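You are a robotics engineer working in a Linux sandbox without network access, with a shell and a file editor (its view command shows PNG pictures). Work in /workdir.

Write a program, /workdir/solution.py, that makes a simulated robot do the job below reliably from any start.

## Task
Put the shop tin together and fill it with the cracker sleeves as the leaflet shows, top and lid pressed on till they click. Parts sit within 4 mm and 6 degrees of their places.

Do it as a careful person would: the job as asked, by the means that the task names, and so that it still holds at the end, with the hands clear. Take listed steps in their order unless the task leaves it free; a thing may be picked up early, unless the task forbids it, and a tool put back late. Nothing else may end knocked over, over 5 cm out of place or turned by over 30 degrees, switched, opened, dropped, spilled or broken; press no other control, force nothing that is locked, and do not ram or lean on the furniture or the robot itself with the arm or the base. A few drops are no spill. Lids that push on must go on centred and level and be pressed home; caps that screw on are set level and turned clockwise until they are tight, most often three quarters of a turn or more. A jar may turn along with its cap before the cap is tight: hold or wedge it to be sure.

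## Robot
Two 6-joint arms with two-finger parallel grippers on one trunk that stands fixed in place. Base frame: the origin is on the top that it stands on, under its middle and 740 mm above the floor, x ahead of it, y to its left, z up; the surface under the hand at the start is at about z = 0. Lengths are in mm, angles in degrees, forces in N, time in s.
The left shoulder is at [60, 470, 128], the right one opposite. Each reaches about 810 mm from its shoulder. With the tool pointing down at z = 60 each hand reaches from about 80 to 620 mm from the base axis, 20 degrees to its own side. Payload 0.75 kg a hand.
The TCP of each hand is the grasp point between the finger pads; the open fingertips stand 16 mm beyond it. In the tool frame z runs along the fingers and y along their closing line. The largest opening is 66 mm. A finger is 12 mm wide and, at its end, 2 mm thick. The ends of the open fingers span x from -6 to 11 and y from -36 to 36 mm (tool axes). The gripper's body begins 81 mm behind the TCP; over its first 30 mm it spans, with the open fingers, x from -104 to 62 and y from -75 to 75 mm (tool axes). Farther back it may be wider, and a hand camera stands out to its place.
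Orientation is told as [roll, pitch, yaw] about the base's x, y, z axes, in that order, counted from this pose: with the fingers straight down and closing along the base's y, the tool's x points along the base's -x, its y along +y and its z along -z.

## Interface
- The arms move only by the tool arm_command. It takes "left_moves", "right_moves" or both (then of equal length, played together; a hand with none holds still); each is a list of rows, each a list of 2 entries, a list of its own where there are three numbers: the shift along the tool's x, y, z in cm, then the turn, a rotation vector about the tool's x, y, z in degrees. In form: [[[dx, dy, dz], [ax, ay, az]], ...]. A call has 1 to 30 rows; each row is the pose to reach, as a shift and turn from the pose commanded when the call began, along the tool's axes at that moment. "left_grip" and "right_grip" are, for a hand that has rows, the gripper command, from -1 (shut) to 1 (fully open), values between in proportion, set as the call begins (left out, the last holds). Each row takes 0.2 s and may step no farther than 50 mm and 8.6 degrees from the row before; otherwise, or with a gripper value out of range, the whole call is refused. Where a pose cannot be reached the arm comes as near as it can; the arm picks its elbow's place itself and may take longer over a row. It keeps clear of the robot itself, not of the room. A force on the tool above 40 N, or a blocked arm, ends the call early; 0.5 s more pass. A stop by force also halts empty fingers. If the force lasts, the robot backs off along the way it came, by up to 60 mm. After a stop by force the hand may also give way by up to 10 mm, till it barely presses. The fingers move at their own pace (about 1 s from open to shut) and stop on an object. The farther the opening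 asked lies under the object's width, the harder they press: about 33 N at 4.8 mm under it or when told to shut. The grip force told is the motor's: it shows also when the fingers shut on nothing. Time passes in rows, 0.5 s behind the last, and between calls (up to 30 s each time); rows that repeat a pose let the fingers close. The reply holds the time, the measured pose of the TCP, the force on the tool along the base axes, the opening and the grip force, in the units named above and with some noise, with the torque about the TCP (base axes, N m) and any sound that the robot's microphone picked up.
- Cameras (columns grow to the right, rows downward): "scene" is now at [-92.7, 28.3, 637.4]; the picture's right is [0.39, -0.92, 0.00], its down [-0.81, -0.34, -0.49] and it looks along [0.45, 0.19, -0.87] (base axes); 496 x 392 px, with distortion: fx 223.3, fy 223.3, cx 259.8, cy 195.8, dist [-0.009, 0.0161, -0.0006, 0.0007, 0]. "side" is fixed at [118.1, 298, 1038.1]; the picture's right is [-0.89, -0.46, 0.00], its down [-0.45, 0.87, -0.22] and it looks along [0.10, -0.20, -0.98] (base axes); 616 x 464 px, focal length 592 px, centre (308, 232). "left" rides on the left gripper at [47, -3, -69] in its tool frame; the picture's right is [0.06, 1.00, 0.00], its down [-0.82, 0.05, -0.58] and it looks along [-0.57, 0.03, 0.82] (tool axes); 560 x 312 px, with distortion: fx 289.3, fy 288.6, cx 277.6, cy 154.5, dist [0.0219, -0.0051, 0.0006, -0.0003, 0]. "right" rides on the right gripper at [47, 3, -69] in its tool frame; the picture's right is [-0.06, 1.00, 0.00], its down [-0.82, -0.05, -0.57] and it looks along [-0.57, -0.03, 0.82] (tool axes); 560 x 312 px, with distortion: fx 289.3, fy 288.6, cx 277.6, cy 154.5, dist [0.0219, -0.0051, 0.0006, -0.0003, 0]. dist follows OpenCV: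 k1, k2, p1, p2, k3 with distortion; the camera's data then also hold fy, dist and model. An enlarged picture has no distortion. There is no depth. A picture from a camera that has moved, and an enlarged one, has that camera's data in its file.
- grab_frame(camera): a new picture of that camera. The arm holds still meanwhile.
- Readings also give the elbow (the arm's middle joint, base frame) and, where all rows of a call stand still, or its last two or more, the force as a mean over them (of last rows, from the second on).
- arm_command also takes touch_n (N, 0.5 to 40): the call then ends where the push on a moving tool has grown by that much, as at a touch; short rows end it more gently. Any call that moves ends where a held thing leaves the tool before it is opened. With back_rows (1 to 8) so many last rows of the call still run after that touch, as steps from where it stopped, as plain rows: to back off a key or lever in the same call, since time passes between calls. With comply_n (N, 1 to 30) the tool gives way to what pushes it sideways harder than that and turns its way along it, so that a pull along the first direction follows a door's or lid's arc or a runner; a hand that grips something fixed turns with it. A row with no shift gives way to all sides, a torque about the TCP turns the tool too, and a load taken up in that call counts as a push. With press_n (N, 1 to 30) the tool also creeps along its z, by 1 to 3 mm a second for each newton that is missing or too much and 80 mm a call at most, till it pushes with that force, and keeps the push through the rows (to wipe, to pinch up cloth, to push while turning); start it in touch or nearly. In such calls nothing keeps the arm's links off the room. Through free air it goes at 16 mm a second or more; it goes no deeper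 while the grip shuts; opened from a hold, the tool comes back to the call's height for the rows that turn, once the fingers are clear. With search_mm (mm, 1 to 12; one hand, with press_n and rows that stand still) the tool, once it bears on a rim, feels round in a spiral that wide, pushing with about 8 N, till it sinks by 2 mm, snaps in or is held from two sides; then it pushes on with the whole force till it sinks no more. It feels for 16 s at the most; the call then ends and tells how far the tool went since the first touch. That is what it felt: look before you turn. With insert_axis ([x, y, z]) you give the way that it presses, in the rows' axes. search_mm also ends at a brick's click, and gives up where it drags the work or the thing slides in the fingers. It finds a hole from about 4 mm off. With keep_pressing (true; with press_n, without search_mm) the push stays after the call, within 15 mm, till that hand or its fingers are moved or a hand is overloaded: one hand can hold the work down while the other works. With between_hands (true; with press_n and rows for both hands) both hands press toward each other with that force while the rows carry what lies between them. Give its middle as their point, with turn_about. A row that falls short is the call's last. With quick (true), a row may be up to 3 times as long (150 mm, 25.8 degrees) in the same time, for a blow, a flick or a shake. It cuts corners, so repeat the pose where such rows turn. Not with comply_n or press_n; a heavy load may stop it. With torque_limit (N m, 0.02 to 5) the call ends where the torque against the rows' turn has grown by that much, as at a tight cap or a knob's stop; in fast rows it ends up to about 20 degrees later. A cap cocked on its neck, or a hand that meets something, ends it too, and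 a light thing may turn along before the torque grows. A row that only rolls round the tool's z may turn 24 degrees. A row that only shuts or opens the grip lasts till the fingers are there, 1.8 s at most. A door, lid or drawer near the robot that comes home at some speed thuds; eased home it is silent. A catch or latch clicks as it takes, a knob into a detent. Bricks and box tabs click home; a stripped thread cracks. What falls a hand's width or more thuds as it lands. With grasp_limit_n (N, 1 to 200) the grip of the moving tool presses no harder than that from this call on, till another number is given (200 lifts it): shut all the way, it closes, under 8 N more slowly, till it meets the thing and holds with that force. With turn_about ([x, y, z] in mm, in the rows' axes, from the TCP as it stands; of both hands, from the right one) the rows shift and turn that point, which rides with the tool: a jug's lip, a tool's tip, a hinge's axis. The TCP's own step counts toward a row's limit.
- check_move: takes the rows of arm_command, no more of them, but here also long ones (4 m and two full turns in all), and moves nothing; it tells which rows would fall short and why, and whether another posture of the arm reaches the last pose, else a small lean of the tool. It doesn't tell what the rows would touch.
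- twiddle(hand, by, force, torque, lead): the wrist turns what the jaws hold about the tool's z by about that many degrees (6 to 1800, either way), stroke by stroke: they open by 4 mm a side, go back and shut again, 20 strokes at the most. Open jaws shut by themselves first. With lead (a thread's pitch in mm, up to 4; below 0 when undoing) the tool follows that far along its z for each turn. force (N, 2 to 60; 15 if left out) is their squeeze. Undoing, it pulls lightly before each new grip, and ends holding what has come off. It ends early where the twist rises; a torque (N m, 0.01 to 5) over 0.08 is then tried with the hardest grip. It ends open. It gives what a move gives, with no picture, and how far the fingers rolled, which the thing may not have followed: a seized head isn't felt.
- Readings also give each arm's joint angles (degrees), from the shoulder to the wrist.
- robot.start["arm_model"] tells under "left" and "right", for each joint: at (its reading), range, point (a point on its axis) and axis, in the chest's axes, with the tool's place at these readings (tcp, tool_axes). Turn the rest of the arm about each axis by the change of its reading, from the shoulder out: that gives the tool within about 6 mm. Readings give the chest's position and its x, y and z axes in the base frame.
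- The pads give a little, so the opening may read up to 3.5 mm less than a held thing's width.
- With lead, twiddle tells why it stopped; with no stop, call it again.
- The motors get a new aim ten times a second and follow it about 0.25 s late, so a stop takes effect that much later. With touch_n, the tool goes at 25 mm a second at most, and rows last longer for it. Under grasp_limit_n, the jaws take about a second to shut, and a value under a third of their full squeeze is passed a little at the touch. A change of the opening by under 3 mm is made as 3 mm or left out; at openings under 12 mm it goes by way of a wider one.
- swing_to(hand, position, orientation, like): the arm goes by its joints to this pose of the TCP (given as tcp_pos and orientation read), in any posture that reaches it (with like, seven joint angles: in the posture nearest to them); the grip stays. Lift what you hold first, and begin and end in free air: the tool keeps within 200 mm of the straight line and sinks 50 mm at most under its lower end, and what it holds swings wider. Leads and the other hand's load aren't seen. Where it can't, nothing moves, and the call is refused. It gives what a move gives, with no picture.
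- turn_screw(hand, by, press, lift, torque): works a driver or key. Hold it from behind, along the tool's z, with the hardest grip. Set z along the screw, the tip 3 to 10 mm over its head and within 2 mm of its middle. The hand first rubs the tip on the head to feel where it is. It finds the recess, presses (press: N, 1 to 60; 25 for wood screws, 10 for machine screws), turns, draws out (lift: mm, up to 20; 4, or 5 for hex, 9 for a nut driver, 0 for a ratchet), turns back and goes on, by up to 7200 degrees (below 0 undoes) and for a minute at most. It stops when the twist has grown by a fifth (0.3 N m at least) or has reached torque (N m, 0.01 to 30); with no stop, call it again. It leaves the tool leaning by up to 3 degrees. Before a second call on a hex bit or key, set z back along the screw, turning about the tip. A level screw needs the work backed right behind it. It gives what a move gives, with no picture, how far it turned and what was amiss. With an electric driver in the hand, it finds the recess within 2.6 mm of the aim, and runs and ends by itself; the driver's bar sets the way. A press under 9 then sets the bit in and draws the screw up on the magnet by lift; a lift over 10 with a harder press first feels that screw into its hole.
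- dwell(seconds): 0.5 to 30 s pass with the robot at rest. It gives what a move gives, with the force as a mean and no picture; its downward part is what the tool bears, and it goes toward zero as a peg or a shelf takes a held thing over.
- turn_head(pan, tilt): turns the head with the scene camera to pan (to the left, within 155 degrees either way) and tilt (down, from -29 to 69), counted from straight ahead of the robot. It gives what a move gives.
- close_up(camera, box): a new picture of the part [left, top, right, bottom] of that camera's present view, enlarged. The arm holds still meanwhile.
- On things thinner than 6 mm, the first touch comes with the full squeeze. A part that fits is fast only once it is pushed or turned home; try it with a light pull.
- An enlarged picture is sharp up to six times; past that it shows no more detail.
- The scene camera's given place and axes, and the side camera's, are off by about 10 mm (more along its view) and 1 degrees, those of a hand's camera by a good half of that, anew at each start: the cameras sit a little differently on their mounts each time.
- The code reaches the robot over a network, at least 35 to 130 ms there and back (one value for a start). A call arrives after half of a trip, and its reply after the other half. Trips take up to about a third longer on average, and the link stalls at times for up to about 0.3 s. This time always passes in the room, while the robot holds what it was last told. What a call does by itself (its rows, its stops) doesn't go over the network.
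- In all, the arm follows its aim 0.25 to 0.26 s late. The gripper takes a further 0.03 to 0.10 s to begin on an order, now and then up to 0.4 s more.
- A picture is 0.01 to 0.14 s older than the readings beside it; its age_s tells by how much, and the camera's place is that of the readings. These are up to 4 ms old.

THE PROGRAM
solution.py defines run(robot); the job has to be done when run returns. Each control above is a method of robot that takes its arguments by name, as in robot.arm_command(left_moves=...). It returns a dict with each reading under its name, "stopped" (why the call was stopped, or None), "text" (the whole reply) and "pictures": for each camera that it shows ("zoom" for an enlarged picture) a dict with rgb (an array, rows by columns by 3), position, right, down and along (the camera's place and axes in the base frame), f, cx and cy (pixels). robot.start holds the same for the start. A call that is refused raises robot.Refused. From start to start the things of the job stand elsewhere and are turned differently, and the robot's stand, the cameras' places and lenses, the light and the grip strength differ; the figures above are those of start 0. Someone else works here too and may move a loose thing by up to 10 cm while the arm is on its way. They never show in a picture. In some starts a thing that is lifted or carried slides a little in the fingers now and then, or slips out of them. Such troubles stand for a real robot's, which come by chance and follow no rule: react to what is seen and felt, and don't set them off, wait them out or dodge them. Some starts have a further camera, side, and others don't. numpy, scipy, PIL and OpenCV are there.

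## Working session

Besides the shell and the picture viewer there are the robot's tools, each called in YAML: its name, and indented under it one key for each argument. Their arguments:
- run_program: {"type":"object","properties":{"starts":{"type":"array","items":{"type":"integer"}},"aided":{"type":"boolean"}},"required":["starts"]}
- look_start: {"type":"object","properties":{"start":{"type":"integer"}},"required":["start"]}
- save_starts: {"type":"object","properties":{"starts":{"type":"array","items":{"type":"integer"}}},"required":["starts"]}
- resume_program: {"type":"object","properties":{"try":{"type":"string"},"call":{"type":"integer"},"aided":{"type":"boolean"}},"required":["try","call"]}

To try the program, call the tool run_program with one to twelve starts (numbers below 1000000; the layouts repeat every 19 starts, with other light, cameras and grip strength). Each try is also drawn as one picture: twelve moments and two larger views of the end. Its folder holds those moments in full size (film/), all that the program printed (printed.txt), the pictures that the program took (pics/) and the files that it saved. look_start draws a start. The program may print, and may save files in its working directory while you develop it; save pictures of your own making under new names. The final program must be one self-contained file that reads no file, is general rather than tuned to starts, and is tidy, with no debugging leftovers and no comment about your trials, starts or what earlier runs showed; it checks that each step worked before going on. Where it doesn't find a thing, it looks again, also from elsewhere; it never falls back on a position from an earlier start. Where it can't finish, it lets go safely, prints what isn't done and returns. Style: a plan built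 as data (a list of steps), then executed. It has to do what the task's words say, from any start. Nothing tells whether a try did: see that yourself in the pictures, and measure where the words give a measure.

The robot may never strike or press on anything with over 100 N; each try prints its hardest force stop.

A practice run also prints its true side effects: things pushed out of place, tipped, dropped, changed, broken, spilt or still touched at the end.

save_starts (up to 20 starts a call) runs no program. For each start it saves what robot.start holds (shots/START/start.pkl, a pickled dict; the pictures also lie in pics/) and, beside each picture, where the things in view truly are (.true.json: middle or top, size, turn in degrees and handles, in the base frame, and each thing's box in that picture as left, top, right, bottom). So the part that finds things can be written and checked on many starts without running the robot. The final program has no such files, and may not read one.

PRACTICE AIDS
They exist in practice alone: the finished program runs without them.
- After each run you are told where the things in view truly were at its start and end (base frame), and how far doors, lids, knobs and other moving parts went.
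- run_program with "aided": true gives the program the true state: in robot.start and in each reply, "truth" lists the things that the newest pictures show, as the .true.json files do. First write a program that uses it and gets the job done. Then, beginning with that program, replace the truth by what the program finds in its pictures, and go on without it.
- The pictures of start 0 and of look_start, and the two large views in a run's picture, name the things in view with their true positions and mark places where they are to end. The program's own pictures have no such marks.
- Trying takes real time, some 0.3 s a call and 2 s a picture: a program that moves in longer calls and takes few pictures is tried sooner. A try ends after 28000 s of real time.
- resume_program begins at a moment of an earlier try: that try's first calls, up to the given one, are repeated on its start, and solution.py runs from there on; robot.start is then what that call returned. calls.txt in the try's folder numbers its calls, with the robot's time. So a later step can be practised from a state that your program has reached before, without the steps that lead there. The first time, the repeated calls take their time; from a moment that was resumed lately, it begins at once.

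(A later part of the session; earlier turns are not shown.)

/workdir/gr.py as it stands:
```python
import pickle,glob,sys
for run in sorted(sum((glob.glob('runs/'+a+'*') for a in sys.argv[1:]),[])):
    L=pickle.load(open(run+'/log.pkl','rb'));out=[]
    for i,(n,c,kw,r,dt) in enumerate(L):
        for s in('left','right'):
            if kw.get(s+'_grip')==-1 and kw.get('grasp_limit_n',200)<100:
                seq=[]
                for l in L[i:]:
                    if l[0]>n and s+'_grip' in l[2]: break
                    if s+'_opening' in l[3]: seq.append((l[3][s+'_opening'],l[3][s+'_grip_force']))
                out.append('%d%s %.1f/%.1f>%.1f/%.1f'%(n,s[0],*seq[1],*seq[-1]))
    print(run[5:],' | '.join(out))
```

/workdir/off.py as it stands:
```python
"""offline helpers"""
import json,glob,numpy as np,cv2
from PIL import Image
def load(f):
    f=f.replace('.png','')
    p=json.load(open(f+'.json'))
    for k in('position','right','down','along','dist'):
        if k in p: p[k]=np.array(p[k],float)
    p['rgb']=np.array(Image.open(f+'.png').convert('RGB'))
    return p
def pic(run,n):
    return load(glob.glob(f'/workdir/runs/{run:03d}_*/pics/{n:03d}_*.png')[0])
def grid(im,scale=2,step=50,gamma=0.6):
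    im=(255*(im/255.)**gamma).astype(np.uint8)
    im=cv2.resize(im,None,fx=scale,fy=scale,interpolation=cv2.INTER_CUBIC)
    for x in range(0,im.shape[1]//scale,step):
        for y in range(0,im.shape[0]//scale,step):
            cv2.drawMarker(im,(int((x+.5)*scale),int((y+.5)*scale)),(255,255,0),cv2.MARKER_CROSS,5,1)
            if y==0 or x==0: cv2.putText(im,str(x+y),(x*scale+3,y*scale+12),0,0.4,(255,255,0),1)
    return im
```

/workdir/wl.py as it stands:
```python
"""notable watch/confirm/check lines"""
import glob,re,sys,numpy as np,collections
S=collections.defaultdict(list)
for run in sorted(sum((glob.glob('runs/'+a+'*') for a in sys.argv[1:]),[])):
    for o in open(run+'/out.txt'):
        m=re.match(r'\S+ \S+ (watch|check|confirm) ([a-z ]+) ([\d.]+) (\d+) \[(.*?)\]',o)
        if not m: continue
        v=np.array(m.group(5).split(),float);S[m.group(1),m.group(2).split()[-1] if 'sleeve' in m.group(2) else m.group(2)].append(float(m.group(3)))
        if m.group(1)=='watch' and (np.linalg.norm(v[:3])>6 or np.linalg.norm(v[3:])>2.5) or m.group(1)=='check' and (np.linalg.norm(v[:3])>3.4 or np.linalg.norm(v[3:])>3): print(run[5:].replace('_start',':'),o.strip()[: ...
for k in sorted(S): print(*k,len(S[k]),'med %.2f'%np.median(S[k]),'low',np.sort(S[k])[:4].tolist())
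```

run_program:
  starts: [4,7,10,11,12,13,14,15,16,17,18]
  aided: true

```text
start 4: the program did not end by itself; ended at 120 s after 57 calls; force stops 0; side effects: none; picture: runs/015_start4/film.png
truly, at the start (base frame, mm): blue shop tin middle [230.0, 38.0, 58.0], turned -86.0 degrees; clear pane middle [225.0, 188.0, 74.0], turned -71.0 degrees; clear pane middle [268.0, 203.0, 74.0], turned -71.0 degrees; clear pane middle [310.0, 218.0, 74.0], turned -71.0 degrees; white divider middle [351.0, 232.0, 62.0], turned -71.0 degrees; brown divider middle [393.0, 246.0, 62.0], turned -71.0 degrees; green cracker sleeve middle [559.0, -209.0, 63.0], turned -149.0 degrees; green cracker sleeve middle [447.0, 56.0, 63.0], turned -6.0 degrees; pink cracker sleeve middle [353.0, -25.0, 63.0], turned 69.0 degrees; pink cracker sleeve middle [441.0, -30.0, 63.0], turned 103.0 degrees; blue tin top middle [339.0, -156.0, 26.0], turned -91.0 degrees; red tin lid middle [288.0, 402.0, 20.0], turned 25.0 degrees; slotted block middle [308.0, 217.0, 17.0], turned -71.0 degrees; tin leaflet middle [624.0, 70.0, 133.0], turned -86.0 degrees; small green cracker middle [271.0, -335.0, 14.0], turned -90.0 degrees; small green cracker middle [356.0, -335.0, 14.0], turned -20.0 degrees
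truly, at the end (base frame, mm): blue shop tin middle [230.0, 38.0, 58.0], turned -86.0 degrees; clear pane middle [225.0, 188.0, 74.0], turned -71.0 degrees; clear pane middle [268.0, 203.0, 74.0], turned -71.0 degrees; clear pane middle [310.0, 218.0, 74.0], turned -71.0 degrees; white divider middle [351.0, 232.0, 62.0], turned -71.0 degrees; brown divider middle [393.0, 246.0, 62.0], turned -71.0 degrees; green cracker sleeve middle [559.0, -209.0, 63.0], turned -149.0 degrees; green cracker sleeve middle [447.0, 56.0, 63.0], turned -6.0 degrees; pink cracker sleeve middle [353.0, -25.0, 63.0], turned 69.0 degrees; pink cracker sleeve middle [441.0, -30.0, 63.0], turned 103.0 degrees; blue tin top middle [339.0, -156.0, 26.0], turned -91.0 degrees; red tin lid middle [288.0, 402.0, 20.0], turned 25.0 degrees; bamboo post middle [228.0, -558.0, 69.0], turned -90.0 degrees; small yellow cracker middle [271.0, -421.0, 14.0], turned -60.0 degrees; small green cracker middle [271.0, -335.0, 14.0], turned -90.0 degrees; small yellow cracker middle [356.0, -421.0, 14.0], turned 10.0 degrees

start 7: the program did not end by itself; ended at 120 s after 56 calls; force stops 0; side effects: none; picture: runs/015_start7/film.png
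truly, at the start (base frame, mm): blue shop tin middle [276.0, 23.0, 58.0], turned 161.0 degrees; clear pane middle [259.0, 252.0, 74.0], turned -102.0 degrees; clear pane middle [303.0, 243.0, 74.0], turned -102.0 degrees; clear pane middle [347.0, 233.0, 74.0], turned -102.0 degrees; white divider middle [389.0, 225.0, 62.0], turned -102.0 degrees; brown divider middle [433.0, 215.0, 62.0], turned -102.0 degrees; green cracker sleeve middle [425.0, -204.0, 63.0], turned -19.0 degrees; green cracker sleeve middle [465.0, -95.0, 63.0], turned -93.0 degrees; pink cracker sleeve middle [551.0, -334.0, 63.0], turned 149.0 degrees; pink cracker sleeve middle [453.0, 73.0, 63.0], turned 166.0 degrees; blue tin top middle [223.0, -173.0, 26.0], turned -163.0 degrees; red tin lid middle [146.0, 220.0, 20.0], turned 169.0 degrees; slotted block middle [345.0, 234.0, 17.0], turned -102.0 degrees; small green cracker middle [356.0, -335.0, 14.0], turned -20.0 degrees; small green cracker middle [271.0, -335.0, 14.0], turned -90.0 degrees; tin leaflet middle [625.0, -4.0, 133.0], turned -94.0 degrees
truly, at the end (base frame, mm): blue shop tin middle [276.0, 23.0, 58.0], turned 161.0 degrees; clear pane middle [259.0, 252.0, 74.0], turned -102.0 degrees; clear pane middle [303.0, 243.0, 74.0], turned -102.0 degrees; clear pane middle [347.0, 233.0, 74.0], turned -102.0 degrees; white divider middle [389.0, 225.0, 62.0], turned -102.0 degrees; brown divider middle [433.0, 215.0, 62.0], turned -102.0 degrees; green cracker sleeve middle [425.0, -204.0, 63.0], turned -19.0 degrees; green cracker sleeve middle [465.0, -95.0, 63.0], turned -93.0 degrees; pink cracker sleeve middle [551.0, -334.0, 63.0], turned 149.0 degrees; pink cracker sleeve middle [453.0, 73.0, 63.0], turned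 166.0 degrees; blue tin top middle [223.0, -173.0, 26.0], turned -163.0 degrees; red tin lid middle [146.0, 220.0, 20.0], turned 169.0 degrees; bamboo post middle [228.0, -558.0, 69.0], turned -90.0 degrees; small yellow cracker middle [271.0, -421.0, 14.0], turned -60.0 degrees; small green cracker middle [271.0, -335.0, 14.0], turned -90.0 degrees; small yellow cracker middle [356.0, -421.0, 14.0], turned 10.0 degrees

start 10: the program ran to its end; ended at 1390 s after 953 calls; force stops 0; side effects: none; picture: runs/015_start10/film.png
truly, at the start (base frame, mm): blue shop tin middle [285.0, -4.0, 58.0], turned -82.0 degrees; clear pane middle [194.0, 203.0, 74.0], turned -101.0 degrees; clear pane middle [238.0, 194.0, 74.0], turned -101.0 degrees; clear pane middle [282.0, 186.0, 74.0], turned -101.0 degrees; white divider middle [324.0, 178.0, 62.0], turned -101.0 degrees; brown divider middle [368.0, 169.0, 62.0], turned -101.0 degrees; green cracker sleeve middle [375.0, -178.0, 63.0], turned -153.0 degrees; green cracker sleeve middle [428.0, 47.0, 63.0], turned -60.0 degrees; pink cracker sleeve middle [450.0, -55.0, 63.0], turned 132.0 degrees; pink cracker sleeve middle [536.0, -297.0, 63.0], turned 154.0 degrees; blue tin top middle [211.0, -206.0, 26.0], turned -88.0 degrees; red tin lid middle [397.0, 380.0, 20.0], turned -121.0 degrees; small green cracker middle [271.0, -335.0, 14.0], turned -90.0 degrees; small green cracker middle [356.0, -335.0, 14.0], turned -20.0 degrees; slotted block middle [280.0, 186.0, 17.0], turned -101.0 degrees; small green cracker middle [441.0, -335.0, 14.0], turned 50.0 degrees
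truly, at the end (base frame, mm): blue shop tin middle [287.0, -5.0, 58.0], turned -82.0 degrees; clear pane middle [225.0, -13.0, 66.0], turned -82.0 degrees; clear pane middle [296.0, -67.0, 66.0], turned -172.0 degrees; clear pane middle [278.0, 57.0, 66.0], turned 8.0 degrees; white divider middle [287.0, -6.0, 54.0], turned -82.0 degrees; brown divider middle [287.0, -6.0, 54.0], turned -172.0 degrees; green cracker sleeve middle [322.0, -31.0, 67.0], turned -130.0 degrees; green cracker sleeve middle [252.0, 20.0, 67.0], turned -51.0 degrees; pink cracker sleeve middle [313.0, 31.0, 67.0], turned 150.0 degrees; pink cracker sleeve middle [260.0, -39.0, 67.0], turned -168.0 degrees; blue tin top middle [287.0, -5.0, 131.0], turned -82.0 degrees; red tin lid middle [287.0, -5.0, 163.0], turned -158.0 degrees; bamboo post middle [228.0, -558.0, 69.0], turned -90.0 degrees; small yellow cracker middle [271.0, -421.0, 14.0], turned -60.0 degrees; small green cracker middle [271.0, -335.0, 14.0], turned -90.0 degrees; small yellow cracker middle [356.0, -421.0, 14.0], turned 10.0 degrees
The tin is put together, filled and closed.

start 11: the program ran to its end; ended at 1374 s after 952 calls; force stops 0; side effects: none; picture: runs/015_start11/film.png
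truly, at the start (base frame, mm): blue shop tin middle [177.0, 21.0, 58.0], turned 5.0 degrees; clear pane middle [226.0, 196.0, 74.0], turned -97.0 degrees; clear pane middle [271.0, 191.0, 74.0], turned -97.0 degrees; clear pane middle [316.0, 186.0, 74.0], turned -97.0 degrees; white divider middle [358.0, 181.0, 62.0], turned -97.0 degrees; brown divider middle [403.0, 176.0, 62.0], turned -97.0 degrees; green cracker sleeve middle [399.0, -2.0, 63.0], turned 66.0 degrees; green cracker sleeve middle [482.0, 100.0, 63.0], turned 153.0 degrees; pink cracker sleeve middle [443.0, -202.0, 63.0], turned -73.0 degrees; pink cracker sleeve middle [561.0, -224.0, 63.0], turned 72.0 degrees; blue tin top middle [273.0, -181.0, 26.0], turned 150.0 degrees; red tin lid middle [249.0, 328.0, 20.0], turned 166.0 degrees; slotted block middle [314.0, 186.0, 17.0], turned -97.0 degrees; small green cracker middle [356.0, -335.0, 14.0], turned -20.0 degrees; small green cracker middle [271.0, -335.0, 14.0], turned -90.0 degrees; small green cracker middle [441.0, -335.0, 14.0], turned 50.0 degrees
truly, at the end (base frame, mm): blue shop tin middle [177.0, 22.0, 58.0], turned 5.0 degrees; clear pane middle [182.0, -40.0, 66.0], turned -175.0 degrees; clear pane middle [240.0, 28.0, 66.0], turned -85.0 degrees; clear pane middle [114.0, 17.0, 66.0], turned -85.0 degrees; white divider middle [178.0, 22.0, 54.0], turned 5.0 degrees; brown divider middle [178.0, 21.0, 54.0], turned -85.0 degrees; green cracker sleeve middle [149.0, -9.0, 67.0], turned 70.0 degrees; green cracker sleeve middle [207.0, 55.0, 67.0], turned 158.0 degrees; pink cracker sleeve middle [144.0, 49.0, 67.0], turned -68.0 degrees; pink cracker sleeve middle [212.0, -8.0, 67.0], turned -165.0 degrees; blue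 tin top middle [177.0, 22.0, 131.0], turned -176.0 degrees; red tin lid middle [177.0, 22.0, 163.0], turned 126.0 degrees; bamboo post middle [228.0, -558.0, 69.0], turned -90.0 degrees; small yellow cracker middle [271.0, -421.0, 14.0], turned -60.0 degrees; small green cracker middle [271.0, -335.0, 14.0], turned -90.0 degrees; small yellow cracker middle [356.0, -421.0, 14.0], turned 10.0 degrees
The tin is put together, filled and closed.

start 12: the program ran to its end; ended at 1455 s after 1018 calls; force stops 0; side effects: none; picture: runs/015_start12/film.png
truly, at the start (base frame, mm): blue shop tin middle [235.0, 21.0, 58.0], turned 87.0 degrees; clear pane middle [243.0, 185.0, 74.0], turned -90.0 degrees; clear pane middle [288.0, 185.0, 74.0], turned -90.0 degrees; clear pane middle [333.0, 185.0, 74.0], turned -90.0 degrees; white divider middle [376.0, 185.0, 62.0], turned -90.0 degrees; brown divider middle [421.0, 185.0, 62.0], turned -90.0 degrees; green cracker sleeve middle [411.0, -43.0, 63.0], turned -114.0 degrees; green cracker sleeve middle [409.0, 59.0, 63.0], turned 18.0 degrees; pink cracker sleeve middle [412.0, -169.0, 63.0], turned -175.0 degrees; pink cracker sleeve middle [602.0, -212.0, 63.0], turned -107.0 degrees; blue tin top middle [268.0, -181.0, 26.0], turned -175.0 degrees; red tin lid middle [125.0, 247.0, 20.0], turned 94.0 degrees; slotted block middle [331.0, 185.0, 17.0], turned -90.0 degrees; small green cracker middle [356.0, -335.0, 14.0], turned -20.0 degrees; small green cracker middle [271.0, -335.0, 14.0], turned -90.0 degrees; tin leaflet middle [627.0, 101.0, 133.0], turned -92.0 degrees
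truly, at the end (base frame, mm): blue shop tin middle [235.0, 21.0, 58.0], turned 87.0 degrees; clear pane middle [297.0, 19.0, 66.0], turned -93.0 degrees; clear pane middle [232.0, -41.0, 66.0], turned -3.0 degrees; clear pane middle [239.0, 83.0, 66.0], turned -3.0 degrees; white divider middle [235.0, 21.0, 54.0], turned -93.0 degrees; brown divider middle [236.0, 21.0, 54.0], turned -3.0 degrees; green cracker sleeve middle [264.0, -10.0, 67.0], turned -28.0 degrees; green cracker sleeve middle [207.0, 52.0, 67.0], turned -3.0 degrees; pink cracker sleeve middle [201.0, -6.0, 67.0], turned -151.0 degrees; pink cracker sleeve middle [268.0, 54.0, 67.0], turned -102.0 degrees; blue tin top middle [235.0, 21.0, 131.0], turned 177.0 degrees; red tin lid middle [235.0, 21.0, 163.0], turned 90.0 degrees; bamboo post middle [228.0, -558.0, 69.0], turned -90.0 degrees; small yellow cracker middle [271.0, -421.0, 14.0], turned -60.0 degrees; small green cracker middle [271.0, -335.0, 14.0], turned -90.0 degrees; small yellow cracker middle [356.0, -421.0, 14.0], turned 10.0 degrees
While trying to fit the right pane: the left arm was stopped: stopped in row 7 (left hand): the held thing left the tool; the commanded pose is now the measured one.
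The tin is put together, filled and closed.

start 13: the program ran to its end; ended at 1363 s after 972 calls; force stops 0; side effects: none; picture: runs/015_start13/film.png
truly, at the start (base frame, mm): blue shop tin middle [330.0, 4.0, 58.0], turned 85.0 degrees; clear pane middle [220.0, 173.0, 74.0], turned -87.0 degrees; clear pane middle [265.0, 175.0, 74.0], turned -87.0 degrees; clear pane middle [310.0, 178.0, 74.0], turned -87.0 degrees; white divider middle [353.0, 180.0, 62.0], turned -87.0 degrees; brown divider middle [398.0, 183.0, 62.0], turned -87.0 degrees; green cracker sleeve middle [478.0, -1.0, 63.0], turned 54.0 degrees; green cracker sleeve middle [486.0, -122.0, 63.0], turned 92.0 degrees; pink cracker sleeve middle [363.0, -189.0, 63.0], turned -79.0 degrees; pink cracker sleeve middle [475.0, -204.0, 63.0], turned 174.0 degrees; blue tin top middle [130.0, -167.0, 26.0], turned -167.0 degrees; red tin lid middle [212.0, 339.0, 20.0], turned -145.0 degrees; slotted block middle [308.0, 178.0, 17.0], turned -87.0 degrees; small green cracker middle [356.0, -335.0, 14.0], turned -20.0 degrees; small green cracker middle [271.0, -335.0, 14.0], turned -90.0 degrees; small green cracker middle [441.0, -335.0, 14.0], turned 50.0 degrees
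truly, at the end (base frame, mm): blue shop tin middle [330.0, 4.0, 58.0], turned 85.0 degrees; clear pane middle [392.0, -1.0, 66.0], turned -95.0 degrees; clear pane middle [336.0, 66.0, 66.0], turned -5.0 degrees; clear pane middle [325.0, -59.0, 66.0], turned -5.0 degrees; white divider middle [330.0, 4.0, 54.0], turned -95.0 degrees; brown divider middle [331.0, 4.0, 54.0], turned -4.0 degrees; green cracker sleeve middle [359.0, -30.0, 67.0], turned 50.0 degrees; green cracker sleeve middle [302.0, 39.0, 67.0], turned 113.0 degrees; pink cracker sleeve middle [363.0, 32.0, 67.0], turned -89.0 degrees; pink cracker sleeve middle [296.0, -24.0, 67.0], turned -101.0 degrees; blue tin top middle [330.0, 4.0, 131.0], turned 175.0 degrees; red tin lid middle [330.0, 4.0, 163.0], turned -165.0 degrees; bamboo post middle [228.0, -558.0, 69.0], turned -90.0 degrees; small yellow cracker middle [271.0, -421.0, 14.0], turned -60.0 degrees; small green cracker middle [271.0, -335.0, 14.0], turned -90.0 degrees; small yellow cracker middle [356.0, -421.0, 14.0], turned 10.0 degrees
The tin is put together, filled and closed.

start 14: the program ran to its end; ended at 1436 s after 990 calls; force stops 0; side effects: none; picture: runs/015_start14/film.png
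truly, at the start (base frame, mm): blue shop tin middle [307.0, 63.0, 58.0], turned -69.0 degrees; clear pane middle [282.0, 225.0, 74.0], turned -78.0 degrees; clear pane middle [326.0, 234.0, 74.0], turned -78.0 degrees; clear pane middle [370.0, 244.0, 74.0], turned -78.0 degrees; white divider middle [411.0, 253.0, 62.0], turned -78.0 degrees; brown divider middle [455.0, 262.0, 62.0], turned -78.0 degrees; green cracker sleeve middle [126.0, 80.0, 63.0], turned -128.0 degrees; green cracker sleeve middle [476.0, -32.0, 63.0], turned -156.0 degrees; pink cracker sleeve middle [552.0, -284.0, 63.0], turned -85.0 degrees; pink cracker sleeve middle [468.0, -167.0, 63.0], turned -133.0 degrees; blue tin top middle [341.0, -139.0, 26.0], turned 4.0 degrees; red tin lid middle [236.0, 422.0, 20.0], turned -124.0 degrees; slotted block middle [367.0, 243.0, 17.0], turned -78.0 degrees; small green cracker middle [356.0, -285.0, 14.0], turned -20.0 degrees; small green cracker middle [271.0, -285.0, 14.0], turned -90.0 degrees; small green cracker middle [441.0, -285.0, 14.0], turned 50.0 degrees
truly, at the end (base frame, mm): blue shop tin middle [306.0, 63.0, 58.0], turned -70.0 degrees; clear pane middle [248.0, 41.0, 66.0], turned -70.0 degrees; clear pane middle [284.0, 122.0, 66.0], turned 20.0 degrees; clear pane middle [327.0, 3.0, 66.0], turned 20.0 degrees; white divider middle [306.0, 64.0, 54.0], turned -70.0 degrees; brown divider middle [306.0, 63.0, 54.0], turned 25.0 degrees; green cracker sleeve middle [347.0, 46.0, 67.0], turned -152.0 degrees; green cracker sleeve middle [266.0, 80.0, 67.0], turned -135.0 degrees; pink cracker sleeve middle [324.0, 103.0, 67.0], turned -95.0 degrees; pink cracker sleeve middle [287.0, 20.0, 67.0], turned -98.0 degrees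; blue tin top middle [306.0, 63.0, 131.0], turned 20.0 degrees; red tin lid middle [306.0, 63.0, 163.0], turned -179.0 degrees; bamboo post middle [228.0, -508.0, 69.0], turned -90.0 degrees; small yellow cracker middle [271.0, -371.0, 14.0], turned -60.0 degrees; small yellow cracker middle [356.0, -371.0, 14.0], turned 10.0 degrees; post holder middle [228.0, -590.0, 10.0], turned -90.0 degrees
The tin is put together, filled and closed.

start 15: the program ran to its end; ended at 1482 s after 1011 calls; force stops 0; side effects: none; picture: runs/015_start15/film.png
truly, at the start (base frame, mm): blue shop tin middle [269.0, -42.0, 58.0], turned -90.0 degrees; clear pane middle [95.0, 163.0, 74.0], turned -99.0 degrees; clear pane middle [140.0, 156.0, 74.0], turned -99.0 degrees; clear pane middle [184.0, 149.0, 74.0], turned -99.0 degrees; white divider middle [226.0, 142.0, 62.0], turned -99.0 degrees; brown divider middle [271.0, 135.0, 62.0], turned -99.0 degrees; green cracker sleeve middle [120.0, 23.0, 63.0], turned 78.0 degrees; green cracker sleeve middle [389.0, 43.0, 63.0], turned 84.0 degrees; pink cracker sleeve middle [412.0, -136.0, 63.0], turned -114.0 degrees; pink cracker sleeve middle [588.0, -235.0, 63.0], turned -10.0 degrees; blue tin top middle [215.0, -242.0, 26.0], turned -83.0 degrees; red tin lid middle [114.0, 307.0, 20.0], turned -99.0 degrees; slotted block middle [182.0, 149.0, 17.0], turned -99.0 degrees; tin leaflet middle [582.0, 31.0, 133.0], turned -88.0 degrees; small green cracker middle [306.0, -385.0, 14.0], turned -20.0 degrees; small green cracker middle [391.0, -385.0, 14.0], turned 50.0 degrees
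truly, at the end (base frame, mm): blue shop tin middle [269.0, -40.0, 58.0], turned -89.0 degrees; clear pane middle [206.0, -41.0, 66.0], turned -89.0 degrees; clear pane middle [270.0, -104.0, 66.0], turned -179.0 degrees; clear pane middle [267.0, 22.0, 66.0], turned 1.0 degrees; white divider middle [269.0, -40.0, 54.0], turned -89.0 degrees; brown divider middle [269.0, -40.0, 54.0], turned -179.0 degrees; green cracker sleeve middle [302.0, -69.0, 67.0], turned 64.0 degrees; green cracker sleeve middle [237.0, -10.0, 67.0], turned 85.0 degrees; pink cracker sleeve middle [301.0, -7.0, 67.0], turned -98.0 degrees; pink cracker sleeve middle [240.0, -73.0, 67.0], turned 7.0 degrees; blue tin top middle [269.0, -40.0, 131.0], turned -89.0 degrees; red tin lid middle [269.0, -40.0, 163.0], turned -83.0 degrees; small yellow cracker middle [221.0, -471.0, 14.0], turned -60.0 degrees; small green cracker middle [221.0, -385.0, 14.0], turned -90.0 degrees; small yellow cracker middle [306.0, -471.0, 14.0], turned 10.0 degrees; bamboo post middle [178.0, -608.0, 69.0], turned -90.0 degrees
The tin is put together, filled and closed.

start 16: the program ran to its end; ended at 1443 s after 1007 calls; force stops 0; side effects: none; picture: runs/015_start16/film.png
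truly, at the start (base frame, mm): blue shop tin middle [242.0, 16.0, 58.0], turned -94.0 degrees; clear pane middle [57.0, 193.0, 74.0], turned -97.0 degrees; clear pane middle [102.0, 187.0, 74.0], turned -97.0 degrees; clear pane middle [147.0, 181.0, 74.0], turned -97.0 degrees; white divider middle [189.0, 176.0, 62.0], turned -97.0 degrees; brown divider middle [234.0, 170.0, 62.0], turned -97.0 degrees; green cracker sleeve middle [550.0, -169.0, 63.0], turned 130.0 degrees; green cracker sleeve middle [392.0, -101.0, 63.0], turned -33.0 degrees; pink cracker sleeve middle [387.0, 131.0, 63.0], turned 145.0 degrees; pink cracker sleeve middle [405.0, -187.0, 63.0], turned -4.0 degrees; blue tin top middle [160.0, -175.0, 26.0], turned 10.0 degrees; red tin lid middle [295.0, 331.0, 20.0], turned 78.0 degrees; tin leaflet middle [584.0, 112.0, 133.0], turned -93.0 degrees; small green cracker middle [306.0, -335.0, 14.0], turned -20.0 degrees; small green cracker middle [391.0, -335.0, 14.0], turned 50.0 degrees; small green cracker middle [221.0, -335.0, 14.0], turned -90.0 degrees
truly, at the end (base frame, mm): blue shop tin middle [244.0, 17.0, 58.0], turned -94.0 degrees; clear pane middle [181.0, 21.0, 66.0], turned -94.0 degrees; clear pane middle [247.0, 80.0, 66.0], turned -4.0 degrees; clear pane middle [239.0, -46.0, 66.0], turned 176.0 degrees; white divider middle [243.0, 16.0, 54.0], turned -94.0 degrees; brown divider middle [242.0, 17.0, 54.0], turned -3.0 degrees; green cracker sleeve middle [214.0, 53.0, 67.0], turned 158.0 degrees; green cracker sleeve middle [273.0, -17.0, 67.0], turned -21.0 degrees; pink cracker sleeve middle [278.0, 46.0, 67.0], turned 110.0 degrees; pink cracker sleeve middle [209.0, -15.0, 67.0], turned 8.0 degrees;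 blue tin top middle [244.0, 17.0, 131.0], turned -4.0 degrees; red tin lid middle [244.0, 17.0, 163.0], turned 30.0 degrees; bamboo post middle [178.0, -558.0, 69.0], turned -90.0 degrees; small yellow cracker middle [221.0, -421.0, 14.0], turned -60.0 degrees; small yellow cracker middle [306.0, -421.0, 14.0], turned 10.0 degrees; small green cracker middle [221.0, -335.0, 14.0], turned -90.0 degrees
The tin is put together, filled and closed.

start 17: the program ran to its end; ended at 1483 s after 1053 calls; force stops 0; side effects: none; picture: runs/015_start17/film.png
truly, at the start (base frame, mm): blue shop tin middle [316.0, 10.0, 58.0], turned -90.0 degrees; clear pane middle [257.0, 155.0, 74.0], turned -72.0 degrees; clear pane middle [300.0, 169.0, 74.0], turned -72.0 degrees; clear pane middle [343.0, 183.0, 74.0], turned -72.0 degrees; white divider middle [383.0, 197.0, 62.0], turned -72.0 degrees; brown divider middle [426.0, 211.0, 62.0], turned -72.0 degrees; green cracker sleeve middle [463.0, -141.0, 63.0], turned -108.0 degrees; green cracker sleeve middle [508.0, -232.0, 63.0], turned -101.0 degrees; pink cracker sleeve middle [450.0, 48.0, 63.0], turned -53.0 degrees; pink cracker sleeve middle [489.0, -64.0, 63.0], turned -102.0 degrees; blue tin top middle [272.0, -178.0, 26.0], turned 123.0 degrees; red tin lid middle [374.0, 347.0, 20.0], turned -21.0 degrees; slotted block middle [341.0, 183.0, 17.0], turned -72.0 degrees; small green cracker middle [271.0, -335.0, 14.0], turned -90.0 degrees; tin leaflet middle [642.0, 57.0, 133.0], turned -88.0 degrees; small green cracker middle [356.0, -335.0, 14.0], turned -20.0 degrees
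truly, at the end (base frame, mm): blue shop tin middle [317.0, 12.0, 58.0], turned -90.0 degrees; clear pane middle [255.0, 11.0, 66.0], turned -90.0 degrees; clear pane middle [318.0, 74.0, 66.0], turned 0.0 degrees; clear pane middle [317.0, -51.0, 66.0], turned 0.0 degrees; white divider middle [317.0, 12.0, 54.0], turned -90.0 degrees; brown divider middle [317.0, 12.0, 54.0], turned 0.0 degrees; green cracker sleeve middle [286.0, 43.0, 67.0], turned -79.0 degrees; green cracker sleeve middle [348.0, -21.0, 67.0], turned -70.0 degrees; pink cracker sleeve middle [350.0, 42.0, 67.0], turned -84.0 degrees; pink cracker sleeve middle [287.0, -20.0, 67.0], turned -101.0 degrees; blue tin top middle [317.0, 12.0, 131.0], turned 90.0 degrees; red tin lid middle [317.0, 12.0, 163.0], turned -67.0 degrees; bamboo post middle [228.0, -558.0, 69.0], turned -90.0 degrees; small yellow cracker middle [271.0, -421.0, 14.0], turned -60.0 degrees; small green cracker middle [271.0, -335.0, 14.0], turned -90.0 degrees; small yellow cracker middle [356.0, -421.0, 14.0], turned 10.0 degrees
While trying to put the top on and press it till it clicks: the top is not where it was.
The tin is put together, filled and closed.

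start 18: the program ran to its end; ended at 1622 s after 1130 calls; force stops 0; side effects: none; picture: runs/015_start18/film.png
truly, at the start (base frame, mm): blue shop tin middle [287.0, 2.0, 58.0], turned -95.0 degrees; clear pane middle [284.0, 168.0, 74.0], turned -78.0 degrees; clear pane middle [328.0, 177.0, 74.0], turned -78.0 degrees; clear pane middle [372.0, 187.0, 74.0], turned -78.0 degrees; white divider middle [414.0, 195.0, 62.0], turned -78.0 degrees; brown divider middle [458.0, 204.0, 62.0], turned -78.0 degrees; green cracker sleeve middle [629.0, -210.0, 63.0], turned -87.0 degrees; green cracker sleeve middle [452.0, -101.0, 63.0], turned -97.0 degrees; pink cracker sleeve middle [389.0, -214.0, 63.0], turned -101.0 degrees; pink cracker sleeve middle [469.0, -14.0, 63.0], turned -60.0 degrees; blue tin top middle [218.0, -175.0, 26.0], turned -81.0 degrees; red tin lid middle [76.0, 156.0, 20.0], turned 34.0 degrees; slotted block middle [370.0, 186.0, 17.0], turned -78.0 degrees; small green cracker middle [356.0, -335.0, 14.0], turned -20.0 degrees; small green cracker middle [271.0, -335.0, 14.0], turned -90.0 degrees; small green cracker middle [441.0, -335.0, 14.0], turned 50.0 degrees
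truly, at the end (base frame, mm): blue shop tin middle [290.0, 6.0, 58.0], turned -94.0 degrees; clear pane middle [228.0, 11.0, 66.0], turned -94.0 degrees; clear pane middle [295.0, 69.0, 66.0], turned -3.0 degrees; clear pane middle [286.0, -57.0, 66.0], turned -4.0 degrees; white divider middle [290.0, 6.0, 54.0], turned -94.0 degrees; brown divider middle [290.0, 6.0, 54.0], turned -3.0 degrees; green cracker sleeve middle [260.0, 40.0, 67.0], turned -45.0 degrees; green cracker sleeve middle [318.0, -28.0, 67.0], turned -87.0 degrees; pink cracker sleeve middle [256.0, -22.0, 67.0], turned -88.0 degrees; pink cracker sleeve middle [325.0, 37.0, 67.0], turned -47.0 degrees; blue tin top middle [290.0, 6.0, 131.0], turned -93.0 degrees; red tin lid middle [290.0, 6.0, 163.0], turned 61.0 degrees; bamboo post middle [228.0, -558.0, 69.0], turned -90.0 degrees; small yellow cracker middle [271.0, -421.0, 14.0], turned -60.0 degrees; small green cracker middle [271.0, -335.0, 14.0], turned -90.0 degrees; small yellow cracker middle [356.0, -421.0, 14.0], turned 10.0 degrees
While trying to fit the right pane: the pane sticks on its way down.
While trying to fit the right pane: the pane is not to be made out in the hand.
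While trying to fit the right pane: the pane is not to be made out in the hand.
The tin is put together, filled and closed.
```

```bash
cd /workdir; ls -la runs/015_start4 runs/015_start7 | head -40; cat runs/015_start4/printed.txt | tail; tail -5 runs/015_start4/out.txt; tail -4 runs/015_start4/calls.txt; tail -5 runs/015_start7/out.txt; tail -4 runs/015_start7/calls.txt
```

```text
runs/015_start4:
total 1368
drwxr-xr-x  4 agent agent    4096 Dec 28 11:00 .
drwxr-xr-x 35 agent agent    4096 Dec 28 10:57 ..
-rw-r--r--  1 agent agent    1158 Jan  1  1970 calls.txt
drwxr-xr-x  2 agent agent    4096 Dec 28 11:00 film
-rw-r--r--  1 agent agent 1284090 Jan  1  1970 film.png
-rw-r--r--  1 agent agent     598 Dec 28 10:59 out.txt
drwxr-xr-x  2 agent agent    4096 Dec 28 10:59 pics
-rw-r--r--  1 agent agent       0 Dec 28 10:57 printed.txt
-rw-r--r--  1 agent agent   89569 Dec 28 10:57 solution.py

runs/015_start7:
total 1380
drwxr-xr-x  4 agent agent    4096 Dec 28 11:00 .
drwxr-xr-x 35 agent agent    4096 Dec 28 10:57 ..
-rw-r--r--  1 agent agent    1137 Jan  1  1970 calls.txt
drwxr-xr-x  2 agent agent    4096 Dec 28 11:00 film
-rw-r--r--  1 agent agent 1295542 Jan  1  1970 film.png
-rw-r--r--  1 agent agent     606 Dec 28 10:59 out.txt
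drwxr-xr-x  2 agent agent    4096 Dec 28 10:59 pics
-rw-r--r--  1 agent agent       0 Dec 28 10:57 printed.txt
-rw-r--r--  1 agent agent   89569 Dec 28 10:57 solution.py
13/11 f7 cand leaflet scene 0.28 0.49 240 [643.8 52.9] -85.31
13/11 f7 == 1 calibrate the hands and cameras on the tin real 33
36/63 f24 calib left 6 [5.3 -1.3 -8.4 0 0.6 0 0.5 0.3 -0.4 2.8 -3.6 0.3] 0.63
57/119 f40 calib right 6 [-5.4 2.5 -1.9 -0.2 -0.6 -0.1 0.1 0.1 0.1 -3.6 0.5 -3.5] 0.67
57/119 f40 misses [0.4 2.2 1.6 1.2 1.6 1 3.7 4.1 1.6 1.2 0.9 1.9 0.7] [0.66, 0.57, 0.58, 0.53, 0.53, 0.65, 0.53, 0.53, 0.43, 0.54, 0.48, 0.56, 0.51] [0.9 9.1 1.2 0.6 0.4 -0.5]
54 112.5 s close_up
55 118.0 s arm_command
56 119.6 s arm_command
57 119.7 s close_up
13/11 f7 cand leaflet scene 0.29 0.48 240 [609.6 15.5] -97.03
13/11 f7 == 1 calibrate the hands and cameras on the tin real 35
36/67 f25 calib left 6 [-1.5 -3.2 12.9 0.1 0.8 -0.1 0.4 0.2 -0.3 -0.6 1.6 2.1] 0.75
56/119 f39 calib right 6 [-8.6 3.3 5.2 0.3 0.2 -0.2 1.6 0.3 -0.6 -3.4 1.5 -4.1] 0.84
56/119 f39 misses [0.8 1.4 1.7 1.4 0.7 1 5.8 1.6 1.8 3.3 1.1 0.9 1.7] [0.59, 0.59, 0.55, 0.59, 0.63, 0.51, 0.52, 0.66, 0.59, 0.53, 0.51, 0.67, 0.53] [-12 -5.4 1.6 -1.5 -0.6 0.3]
53 113.3 s close_up
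54 118.9 s arm_command
55 119.9 s arm_command
56 119.9 s close_up
```

```bash
cd /workdir && python ev.py 015_start1 2>&1 | grep -v "snap\|click" | cut -c1-260; python wl.py 015_start1 | cut -c1-170; python gr.py 015_start1
```

```text
## 015_start10 953/1390 f276 check lid 0.74 180 [0.1 0. pane(62.5,-1,0) pane(62.6,0,0) pane(62.6,-0,0) w(1,-0,0;0) b(1,-0,0;0) g(31,31)=0.4 g(-30,-31)=1.4 p(-32,31)=1.1 p(30,-31)=1.2 top(0,0,131) lid(0,0,163)
## 015_start11 952/1373 f271 check lid 0.68 177 [0.1 0. pane(62.2,-0,0) pane(63.3,0,0) pane(63.2,1,0) w(1,-0,0;0) b(1,-1,0;0) g(-31,-28)=2.6 g(33,30)=1.9 p(-31,30)=1.3 p(32,-33)=2.3 top(-0,0,131) lid(-0,0,163)
## 015_start12 1018/1455 f308 check lid 0.73 178 [0.5 - pane(62.0,1,-0) pane(62.1,-0,-0) pane(62.1,-1,-0) w(0,0,-0;0) b(0,-1,-0;0) g(-29,-31)=1.6 g(29,30)=2.1 p(-29,33)=2.7 p(35,-31)=3.7 top(0,0,131) lid(0,0,163)
    169/263 f101 !! None stopped in row 7 (left hand): the held thing left the tool; the commanded pose is now the measured one
    169/263 f101 TROUBLE the left arm was stopped: stopped in row 7 (left hand): the held thing left the tool; the commanded pose is now the measured one
## 015_start13 972/1363 f296 check lid 0.76 180 [0.4 0. pane(62.2,0,-0) pane(62.3,-1,-0) pane(63.2,-1,-0) w(0,0,-0;0) b(0,-1,-0;1) g(-31,-32)=0.9 g(32,31)=1.4 p(31,-30)=0.6 p(-31,31)=0.5 top(0,0,131) lid(0,0,163)
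    428/615 f171 not in [-5.6 -0.9] 98.97
## 015_start14 990/1436 f293 check lid 0.71 180 [-0.2 0 pane(62.0,1,-0) pane(63.0,-0,-0) pane(63.6,-1,-0) w(-1,0,-0;0) b(0,0,-0;5) g(30,33)=2.0 g(-30,-32)=1.6 p(-31,31)=0.6 p(34,-33)=3.3 top(0,0,131) lid(0,0,163)
## 015_start15 1011/1482 f280 check lid 0.61 179 [0.3 0 pane(63.0,-0,0) pane(64.0,-0,0) pane(62.0,-1,0) w(-0,0,0;0) b(-0,0,0;0) g(30,32)=2.1 g(-31,-31)=0.6 p(-32,33)=2.1 p(32,-30)=2.1 top(-0,0,131) lid(-0,0,163)
## 015_start16 1007/1443 f280 check lid 0.76 179 [-0.3  pane(63.1,0,-0) pane(63.1,-1,-0) pane(63.2,-1,-0) w(1,-1,-0;0) b(0,-2,-0;1) g(-34,-32)=3.2 g(32,31)=0.9 p(-31,32)=0.9 p(34,-33)=3.8 top(-0,0,131) lid(-0,0,163)
## 015_start17 1053/1482 f314 check lid 0.74 180 [-0.4  pane(62.0,1,0) pane(62.0,1,0) pane(63.0,0,0) w(0,0,0;0) b(0,0,0;0) g(-31,-31)=0.0 g(33,31)=2.0 p(-30,33)=2.2 p(32,-30)=1.4 top(0,0,131) lid(0,0,163)
    856/1203 f266 TROUBLE the top is not where it was
## 015_start18 1130/1621 f338 check lid 0.74 180 [0.6 1 pane(62.2,-1,-0) pane(63.2,1,-0) pane(63.1,0,-0) w(0,0,-0;0) b(0,0,-0;1) g(-32,-32)=1.5 g(32,30)=1.2 p(30,-32)=1.2 p(-33,33)=2.9 top(0,0,131) lid(0,0,163)
    259/385 f132 TROUBLE the pane sticks on its way down
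    305/451 f144 TROUBLE the pane is not to be made out in the hand
    346/510 f156 TROUBLE the pane is not to be made out in the hand
015:10 216/340 f104 check pane 0.33 41 [0.4 -2 -33.1 0.6 -0.1 0.1] 2 T- [1.3 -1.2 0] tilt 0
015:10 250/394 f113 watch pane 0.47 300 [-0.2 0.6 -12.6 -0.7 0.3 0.1] z 120.08 open 1.9 T- [0.9 0.6 -11.7] tilt 1
015:10 809/1179 f238 watch top 0.38 894 [-1.8 -2.3 1.1 0.3 0.5 3.1] z 142.3 open 3.2 T- [-1 -2.7 -0.2] tilt 1
015:11 553/816 f180 watch pink sleeve 0.81 730 [-0.4 0.4 -7.5 0 -0.1 0] z 139 open 47.2 T- [-3.4 1.1 -8.5] tilt 1
015:11 802/1156 f233 watch top 0.37 865 [-1.3 -3.5 -7.5 -1.2 -0.1 3.2] z 137.52 open 2.2 T- [-3.8 -2.9 -8] tilt 1
015:12 450/663 f177 watch brown divider 0.7 331 [4.6 1 -2.2 -0.3 -3.4 0.3] z 143.92 open 1.7 T- [8.9 -0.1 -2.1] tilt 3
015:12 627/905 f217 watch pink sleeve 0.73 561 [0.3 -0.4 -6.3 0 -0.1 0] z 138.18 open 48.1 T- [7.7 -1.3 -8.4] tilt 0
015:12 872/1243 f270 watch top 0.37 858 [-0.4 -2.3 3.3 0.3 0.5 4.3] z 146.89 open 2.1 T- [7.1 -3.7 2.3] tilt 0
015:13 428/615 f171 watch brown divider 0.68 248 [-6.4 0.2 -3.7 0.7 4.4 -0.3] z 98.97 open 1.8 T- [-2.9 1.6 -3.6] tilt 4
015:13 829/1161 f258 watch top 0.45 827 [-1.7 -1.4 0.3 0.1 0.4 3.6] z 144.38 open 2 T- [-2.4 0.1 -0.1] tilt 1
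015:14 237/369 f116 check pane 0.33 126 [-2.4 2.9 -6.7 -0.3 -0.4 -0.3] 2 T- [1.5 -3.7 0] tilt 0
015:15 225/358 f103 check pane 0.39 65 [0 0.4 -31 -0.1 0 0.3] 2 T- [-0.6 4.3 0] tilt 0
015:15 550/820 f181 check pink sleeve 0.76 441 [0.8 1.6 2.9 0 0 0] 2 T- [1.8 4.2 0] tilt 0
015:15 849/1247 f238 watch top 0.37 745 [-4.5 -2.3 2 0.3 -0.4 -4.9] z 147.15 open 3.2 T- [-5 0.6 0.8] tilt 1
015:16 528/771 f174 watch pink sleeve 0.7 513 [-1.5 0.4 6.6 0 0.1 0] z 154.99 open 47.7 T- [-0.5 0.5 2.6] tilt 2
015:16 614/893 f191 watch pink sleeve 0.67 599 [-3.2 -2.8 5.5 0 -0.1 0] z 149.71 open 47 T- [-4.4 -4.7 1.8] tilt 0
015:16 658/949 f202 check pink sleeve 0.75 443 [-2.4 -3.5 3.3 0 0 0] 2 T- [-4.6 -4.8 0] tilt 0
015:16 749/1076 f219 check green sleeve 0.87 411 [0.1 -1.3 3.3 0 0 0] 2 T- [-1.7 -3.4 0] tilt 0
015:16 785/1131 f225 watch green sleeve 0.7 478 [-3.4 -4.3 6.3 0.1 -0.1 0] z 151.83 open 47 T- [-4.1 -4.8 3.5] tilt 1
015:16 835/1196 f236 check green sleeve 0.71 460 [-1.4 1.6 3.1 0 0 0] 2 T- [-2 0.2 0] tilt 0
015:16 862/1237 f242 watch top 0.29 833 [-3.7 -4 4.5 1.7 -0.1 4.8] z 146.13 open 3.1 T- [-5.8 -6.2 1.3] tilt 1
015:17 894/1255 f276 watch top 0.41 883 [-1.6 -1 -0.3 0 0 3.6] z 143.05 open 2.1 T- [-2.6 -1 -0.4] tilt 1
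015:18 255/376 f132 watch pane 0.36 86 [0.1 -0.1 4.8 2.8 -1.9 -2.3] z 98.2 open 2 T- [0.7 2.3 -1.4] tilt 1
015:18 977/1396 f300 watch top 0.47 838 [-3.2 -3.3 1.1 0.5 0.6 6.1] z 145.81 open 3.1 T- [-2.7 -1 1.2] tilt 1
check brown divider 9 med 0.53 low [0.45, 0.46, 0.5, 0.52]
check lid 18 med 0.71 low [0.61, 0.62, 0.64, 0.67]
check pane 34 med 0.34 low [0.23, 0.23, 0.24, 0.24]
check sleeve 36 med 0.79 low [0.71, 0.71, 0.71, 0.72]
check top 18 med 0.45 low [0.32, 0.37, 0.37, 0.38]
check white divider 9 med 0.57 low [0.46, 0.55, 0.55, 0.55]
confirm block 92 med 0.56 low [0.38, 0.44, 0.45, 0.45]
confirm lid 18 med 0.53 low [0.42, 0.44, 0.44, 0.44]
confirm sleeve 72 med 0.73 low [0.47, 0.5, 0.5, 0.54]
confirm tin 336 med 0.47 low [0.33, 0.33, 0.34, 0.34]
confirm top 20 med 0.41 low [0.01, 0.29, 0.31, 0.38]
watch brown divider 29 med 0.62 low [0.5, 0.54, 0.56, 0.57]
watch lid 27 med 0.65 low [0.58, 0.6, 0.6, 0.6]
watch pane 93 med 0.49 low [0.21, 0.22, 0.29, 0.3]
watch sleeve 110 med 0.73 low [0.58, 0.6, 0.62, 0.62]
watch top 29 med 0.38 low [0.26, 0.29, 0.3, 0.33]
watch white divider 30 med 0.68 low [0.57, 0.58, 0.6, 0.63]
015_start10 457r 47.7/5.5>47.4/5.1 | 541r 48.0/4.0>48.0/4.2 | 624r 47.7/5.1>47.7/5.3 | 712l 47.0/6.7>47.0/7.3
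015_start11 465r 47.2/3.8>47.2/4.4 | 540r 47.2/4.1>47.2/4.2 | 625l 47.5/4.5>47.5/4.7 | 703r 47.9/3.6>47.9/3.6
015_start12 516r 47.7/5.4>47.7/4.6 | 614r 47.7/5.8>47.3/5.2 | 708l 47.7/5.2>47.5/5.4 | 781r 47.9/4.7>47.9/4.7
015_start13 494r 47.5/5.1>47.5/5.1 | 573r 47.8/5.4>47.5/4.3 | 655r 47.5/5.3>47.5/4.5 | 741l 47.2/5.2>47.2/5.2
015_start14 478r 47.3/4.2>47.3/4.6 | 564r 47.9/4.3>47.9/3.8 | 647l 47.9/3.7>47.9/4.0 | 734l 47.9/5.1>47.9/5.8
015_start15 481r 47.5/4.5>47.5/4.5 | 577r 47.0/4.8>47.0/5.0 | 661r 47.5/4.9>47.5/5.1 | 748l 47.5/4.7>47.5/4.5
015_start16 516l 47.7/5.2>47.7/4.8 | 602r 47.0/4.7>47.0/4.0 | 678r 47.2/4.0>47.2/4.1 | 773r 47.2/4.7>47.0/4.0
015_start17 523l 47.5/4.4>47.5/4.3 | 611r 46.9/4.8>46.9/5.4 | 692r 47.1/6.2>47.1/6.2 | 785r 47.7/4.6>47.7/4.5
015_start18 634r 47.6/4.5>47.6/5.1 | 723r 47.6/5.5>47.6/5.0 | 802r 47.9/3.8>47.9/3.4 | 887r 47.3/4.3>47.3/5.2
```

```bash
cd /workdir && free -m; cat /sys/fs/cgroup/memory.max /sys/fs/cgroup/memory.events /sys/fs/cgroup/memory.peak 2>/dev/null; dmesg 2>/dev/null | tail -5; ulimit -a | grep -i "mem\|cpu"; df -h /workdir | tail -1; du -sh runs; cat dev.py
```

```text
               total        used        free      shared  buff/cache   available
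Mem:            3984         386        3293          13         539        3598
Swap:              0           0           0
max locked memory           (kbytes, -l) 8192
max memory size             (kbytes, -m) unlimited
cpu time                   (seconds, -t) unlimited
virtual memory              (kbytes, -v) unlimited
/dev/vda        252G  3.8G   78G   5% /
1.8G	runs
import glob,time
from off import *
src=''.join(open(f).read()+'\n' for f in sorted(glob.glob('/workdir/src/[0-8]*.py')))
exec(compile(src,'src','exec'))
def overlay(shot,items,scale=1,gamma=.7):
    im=(255*np.clip(shot.rgb/220.,0,1)**gamma).astype(np.uint8)
    if scale!=1: im=cv2.resize(im,None,fx=scale,fy=scale,interpolation=cv2.INTER_CUBIC)
    im=np.ascontiguousarray(im)
    for it in items:
        model,pose=it[:2]; col=it[2] if len(it)>2 else (255,255,0)
        e,air=model.visible(apply(inv(pose),shot.pose[:3,3]))
        P=apply(pose,e[:,:3]);k=~cut_by(shot.blockers,shot.pose[:3,3],P)
        for q in np.rint((shot.project(P[k])+.5)*scale-.5).astype(int):
            if 0<=q[0]<im.shape[1] and 0<=q[1]<im.shape[0]: im[q[1],q[0]]=col; im[q[1],q[0]-1]=col
    return im
def sheet(ims,cols,out='v/a.png',scale=1):
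    h=max(i.shape[0] for i in ims);w=max(i.shape[1] for i in ims);rows=-(-len(ims)//cols)
    M=np.zeros((rows*h,cols*w,3),np.uint8)
    for k,i in enumerate(ims): M[k//cols*h:k//cols*h+i.shape[0],k%cols*w:k%cols*w+i.shape[1]]=i
    if scale!=1: M=cv2.resize(M,None,fx=scale,fy=scale,interpolation=cv2.INTER_AREA)
    Image.fromarray(M).save('/workdir/'+out)
import pickle
def read_log(run):
    L=pickle.load(open(run+'/log.pkl','rb'))
    files=[f for f in sorted(glob.glob(run+'/pics/*.png'),key=lambda f:int(f.split('/')[-1].split('_')[0])) if '/000_' not in f];k=0
    for l in L[1:]:
        for c in l[3].get('pictures',{}):
            l[3]['file']=files[k];k+=1
    return L
def scatter(sets,xr,yr,size=640,step=.25,labels=True):
    im=np.full((size,size,3),255,np.uint8);px=lambda x,y:(int((x-xr[0])/(xr[1]-xr[0])*size),int((yr[1]-y)/(yr[1]-yr[0])*size))
    for x in np.arange(np.ceil(xr[0]/step)*step,xr[1],step): cv2.line(im,px(x,yr[0]),px(x,yr[1]),(220,220,220));cv2.putText(im,'%g'%round(x,3),(px(x,0)[0]+1,size-4),0,.35,(0,0,0))
    for y in np.arange(np.ceil(yr[0]/step)*step,yr[1],step): cv2.line(im,px(xr[0],y),px(xr[1],y),(220,220,220));cv2.putText(im,'%g'%round(y,3),(1,px(0,y)[1]-1),0,.35,(0,0,0))
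    for k,(n,x,y,c) in enumerate(sets):
        for a,b in zip(x,y): cv2.circle(im,px(a,b),1,c,-1)
        if labels: cv2.putText(im,n,(size-130,14+14*k),0,.45,c)
    return im
def _solid(d): return Balls(d[1].astype(float)) if d[0]=='balls' else Drum(d[2][0],d[1][2],d[2][2],d[3]) if d[0]=='drum' else Box(*d[1:])
def read_fits(run):
    run=run if '/' in run else sorted(glob.glob('/workdir/runs/'+run+'*'))[0]
    L=read_log(run);byn={l[0]:l for l in L};F=pickle.load(open(run+'/fits.pkl','rb'))
    for f in F:
        def shots(f=f):
            out=[]
            for (n,cam,white),pose,bl in f['shots']:
                sh=Shot(load(byn[n][3]['file']),pose,white,[_solid(d) for d in bl]);sh.tag=(n,cam);out.append(sh)
            return out
        f['load']=shots;f['n']=f['shots'][0][0][0];f['cams']=[s[0][1] for s in f['shots']];f['fit']=Fit(*f['fit'])
    return L,F
```

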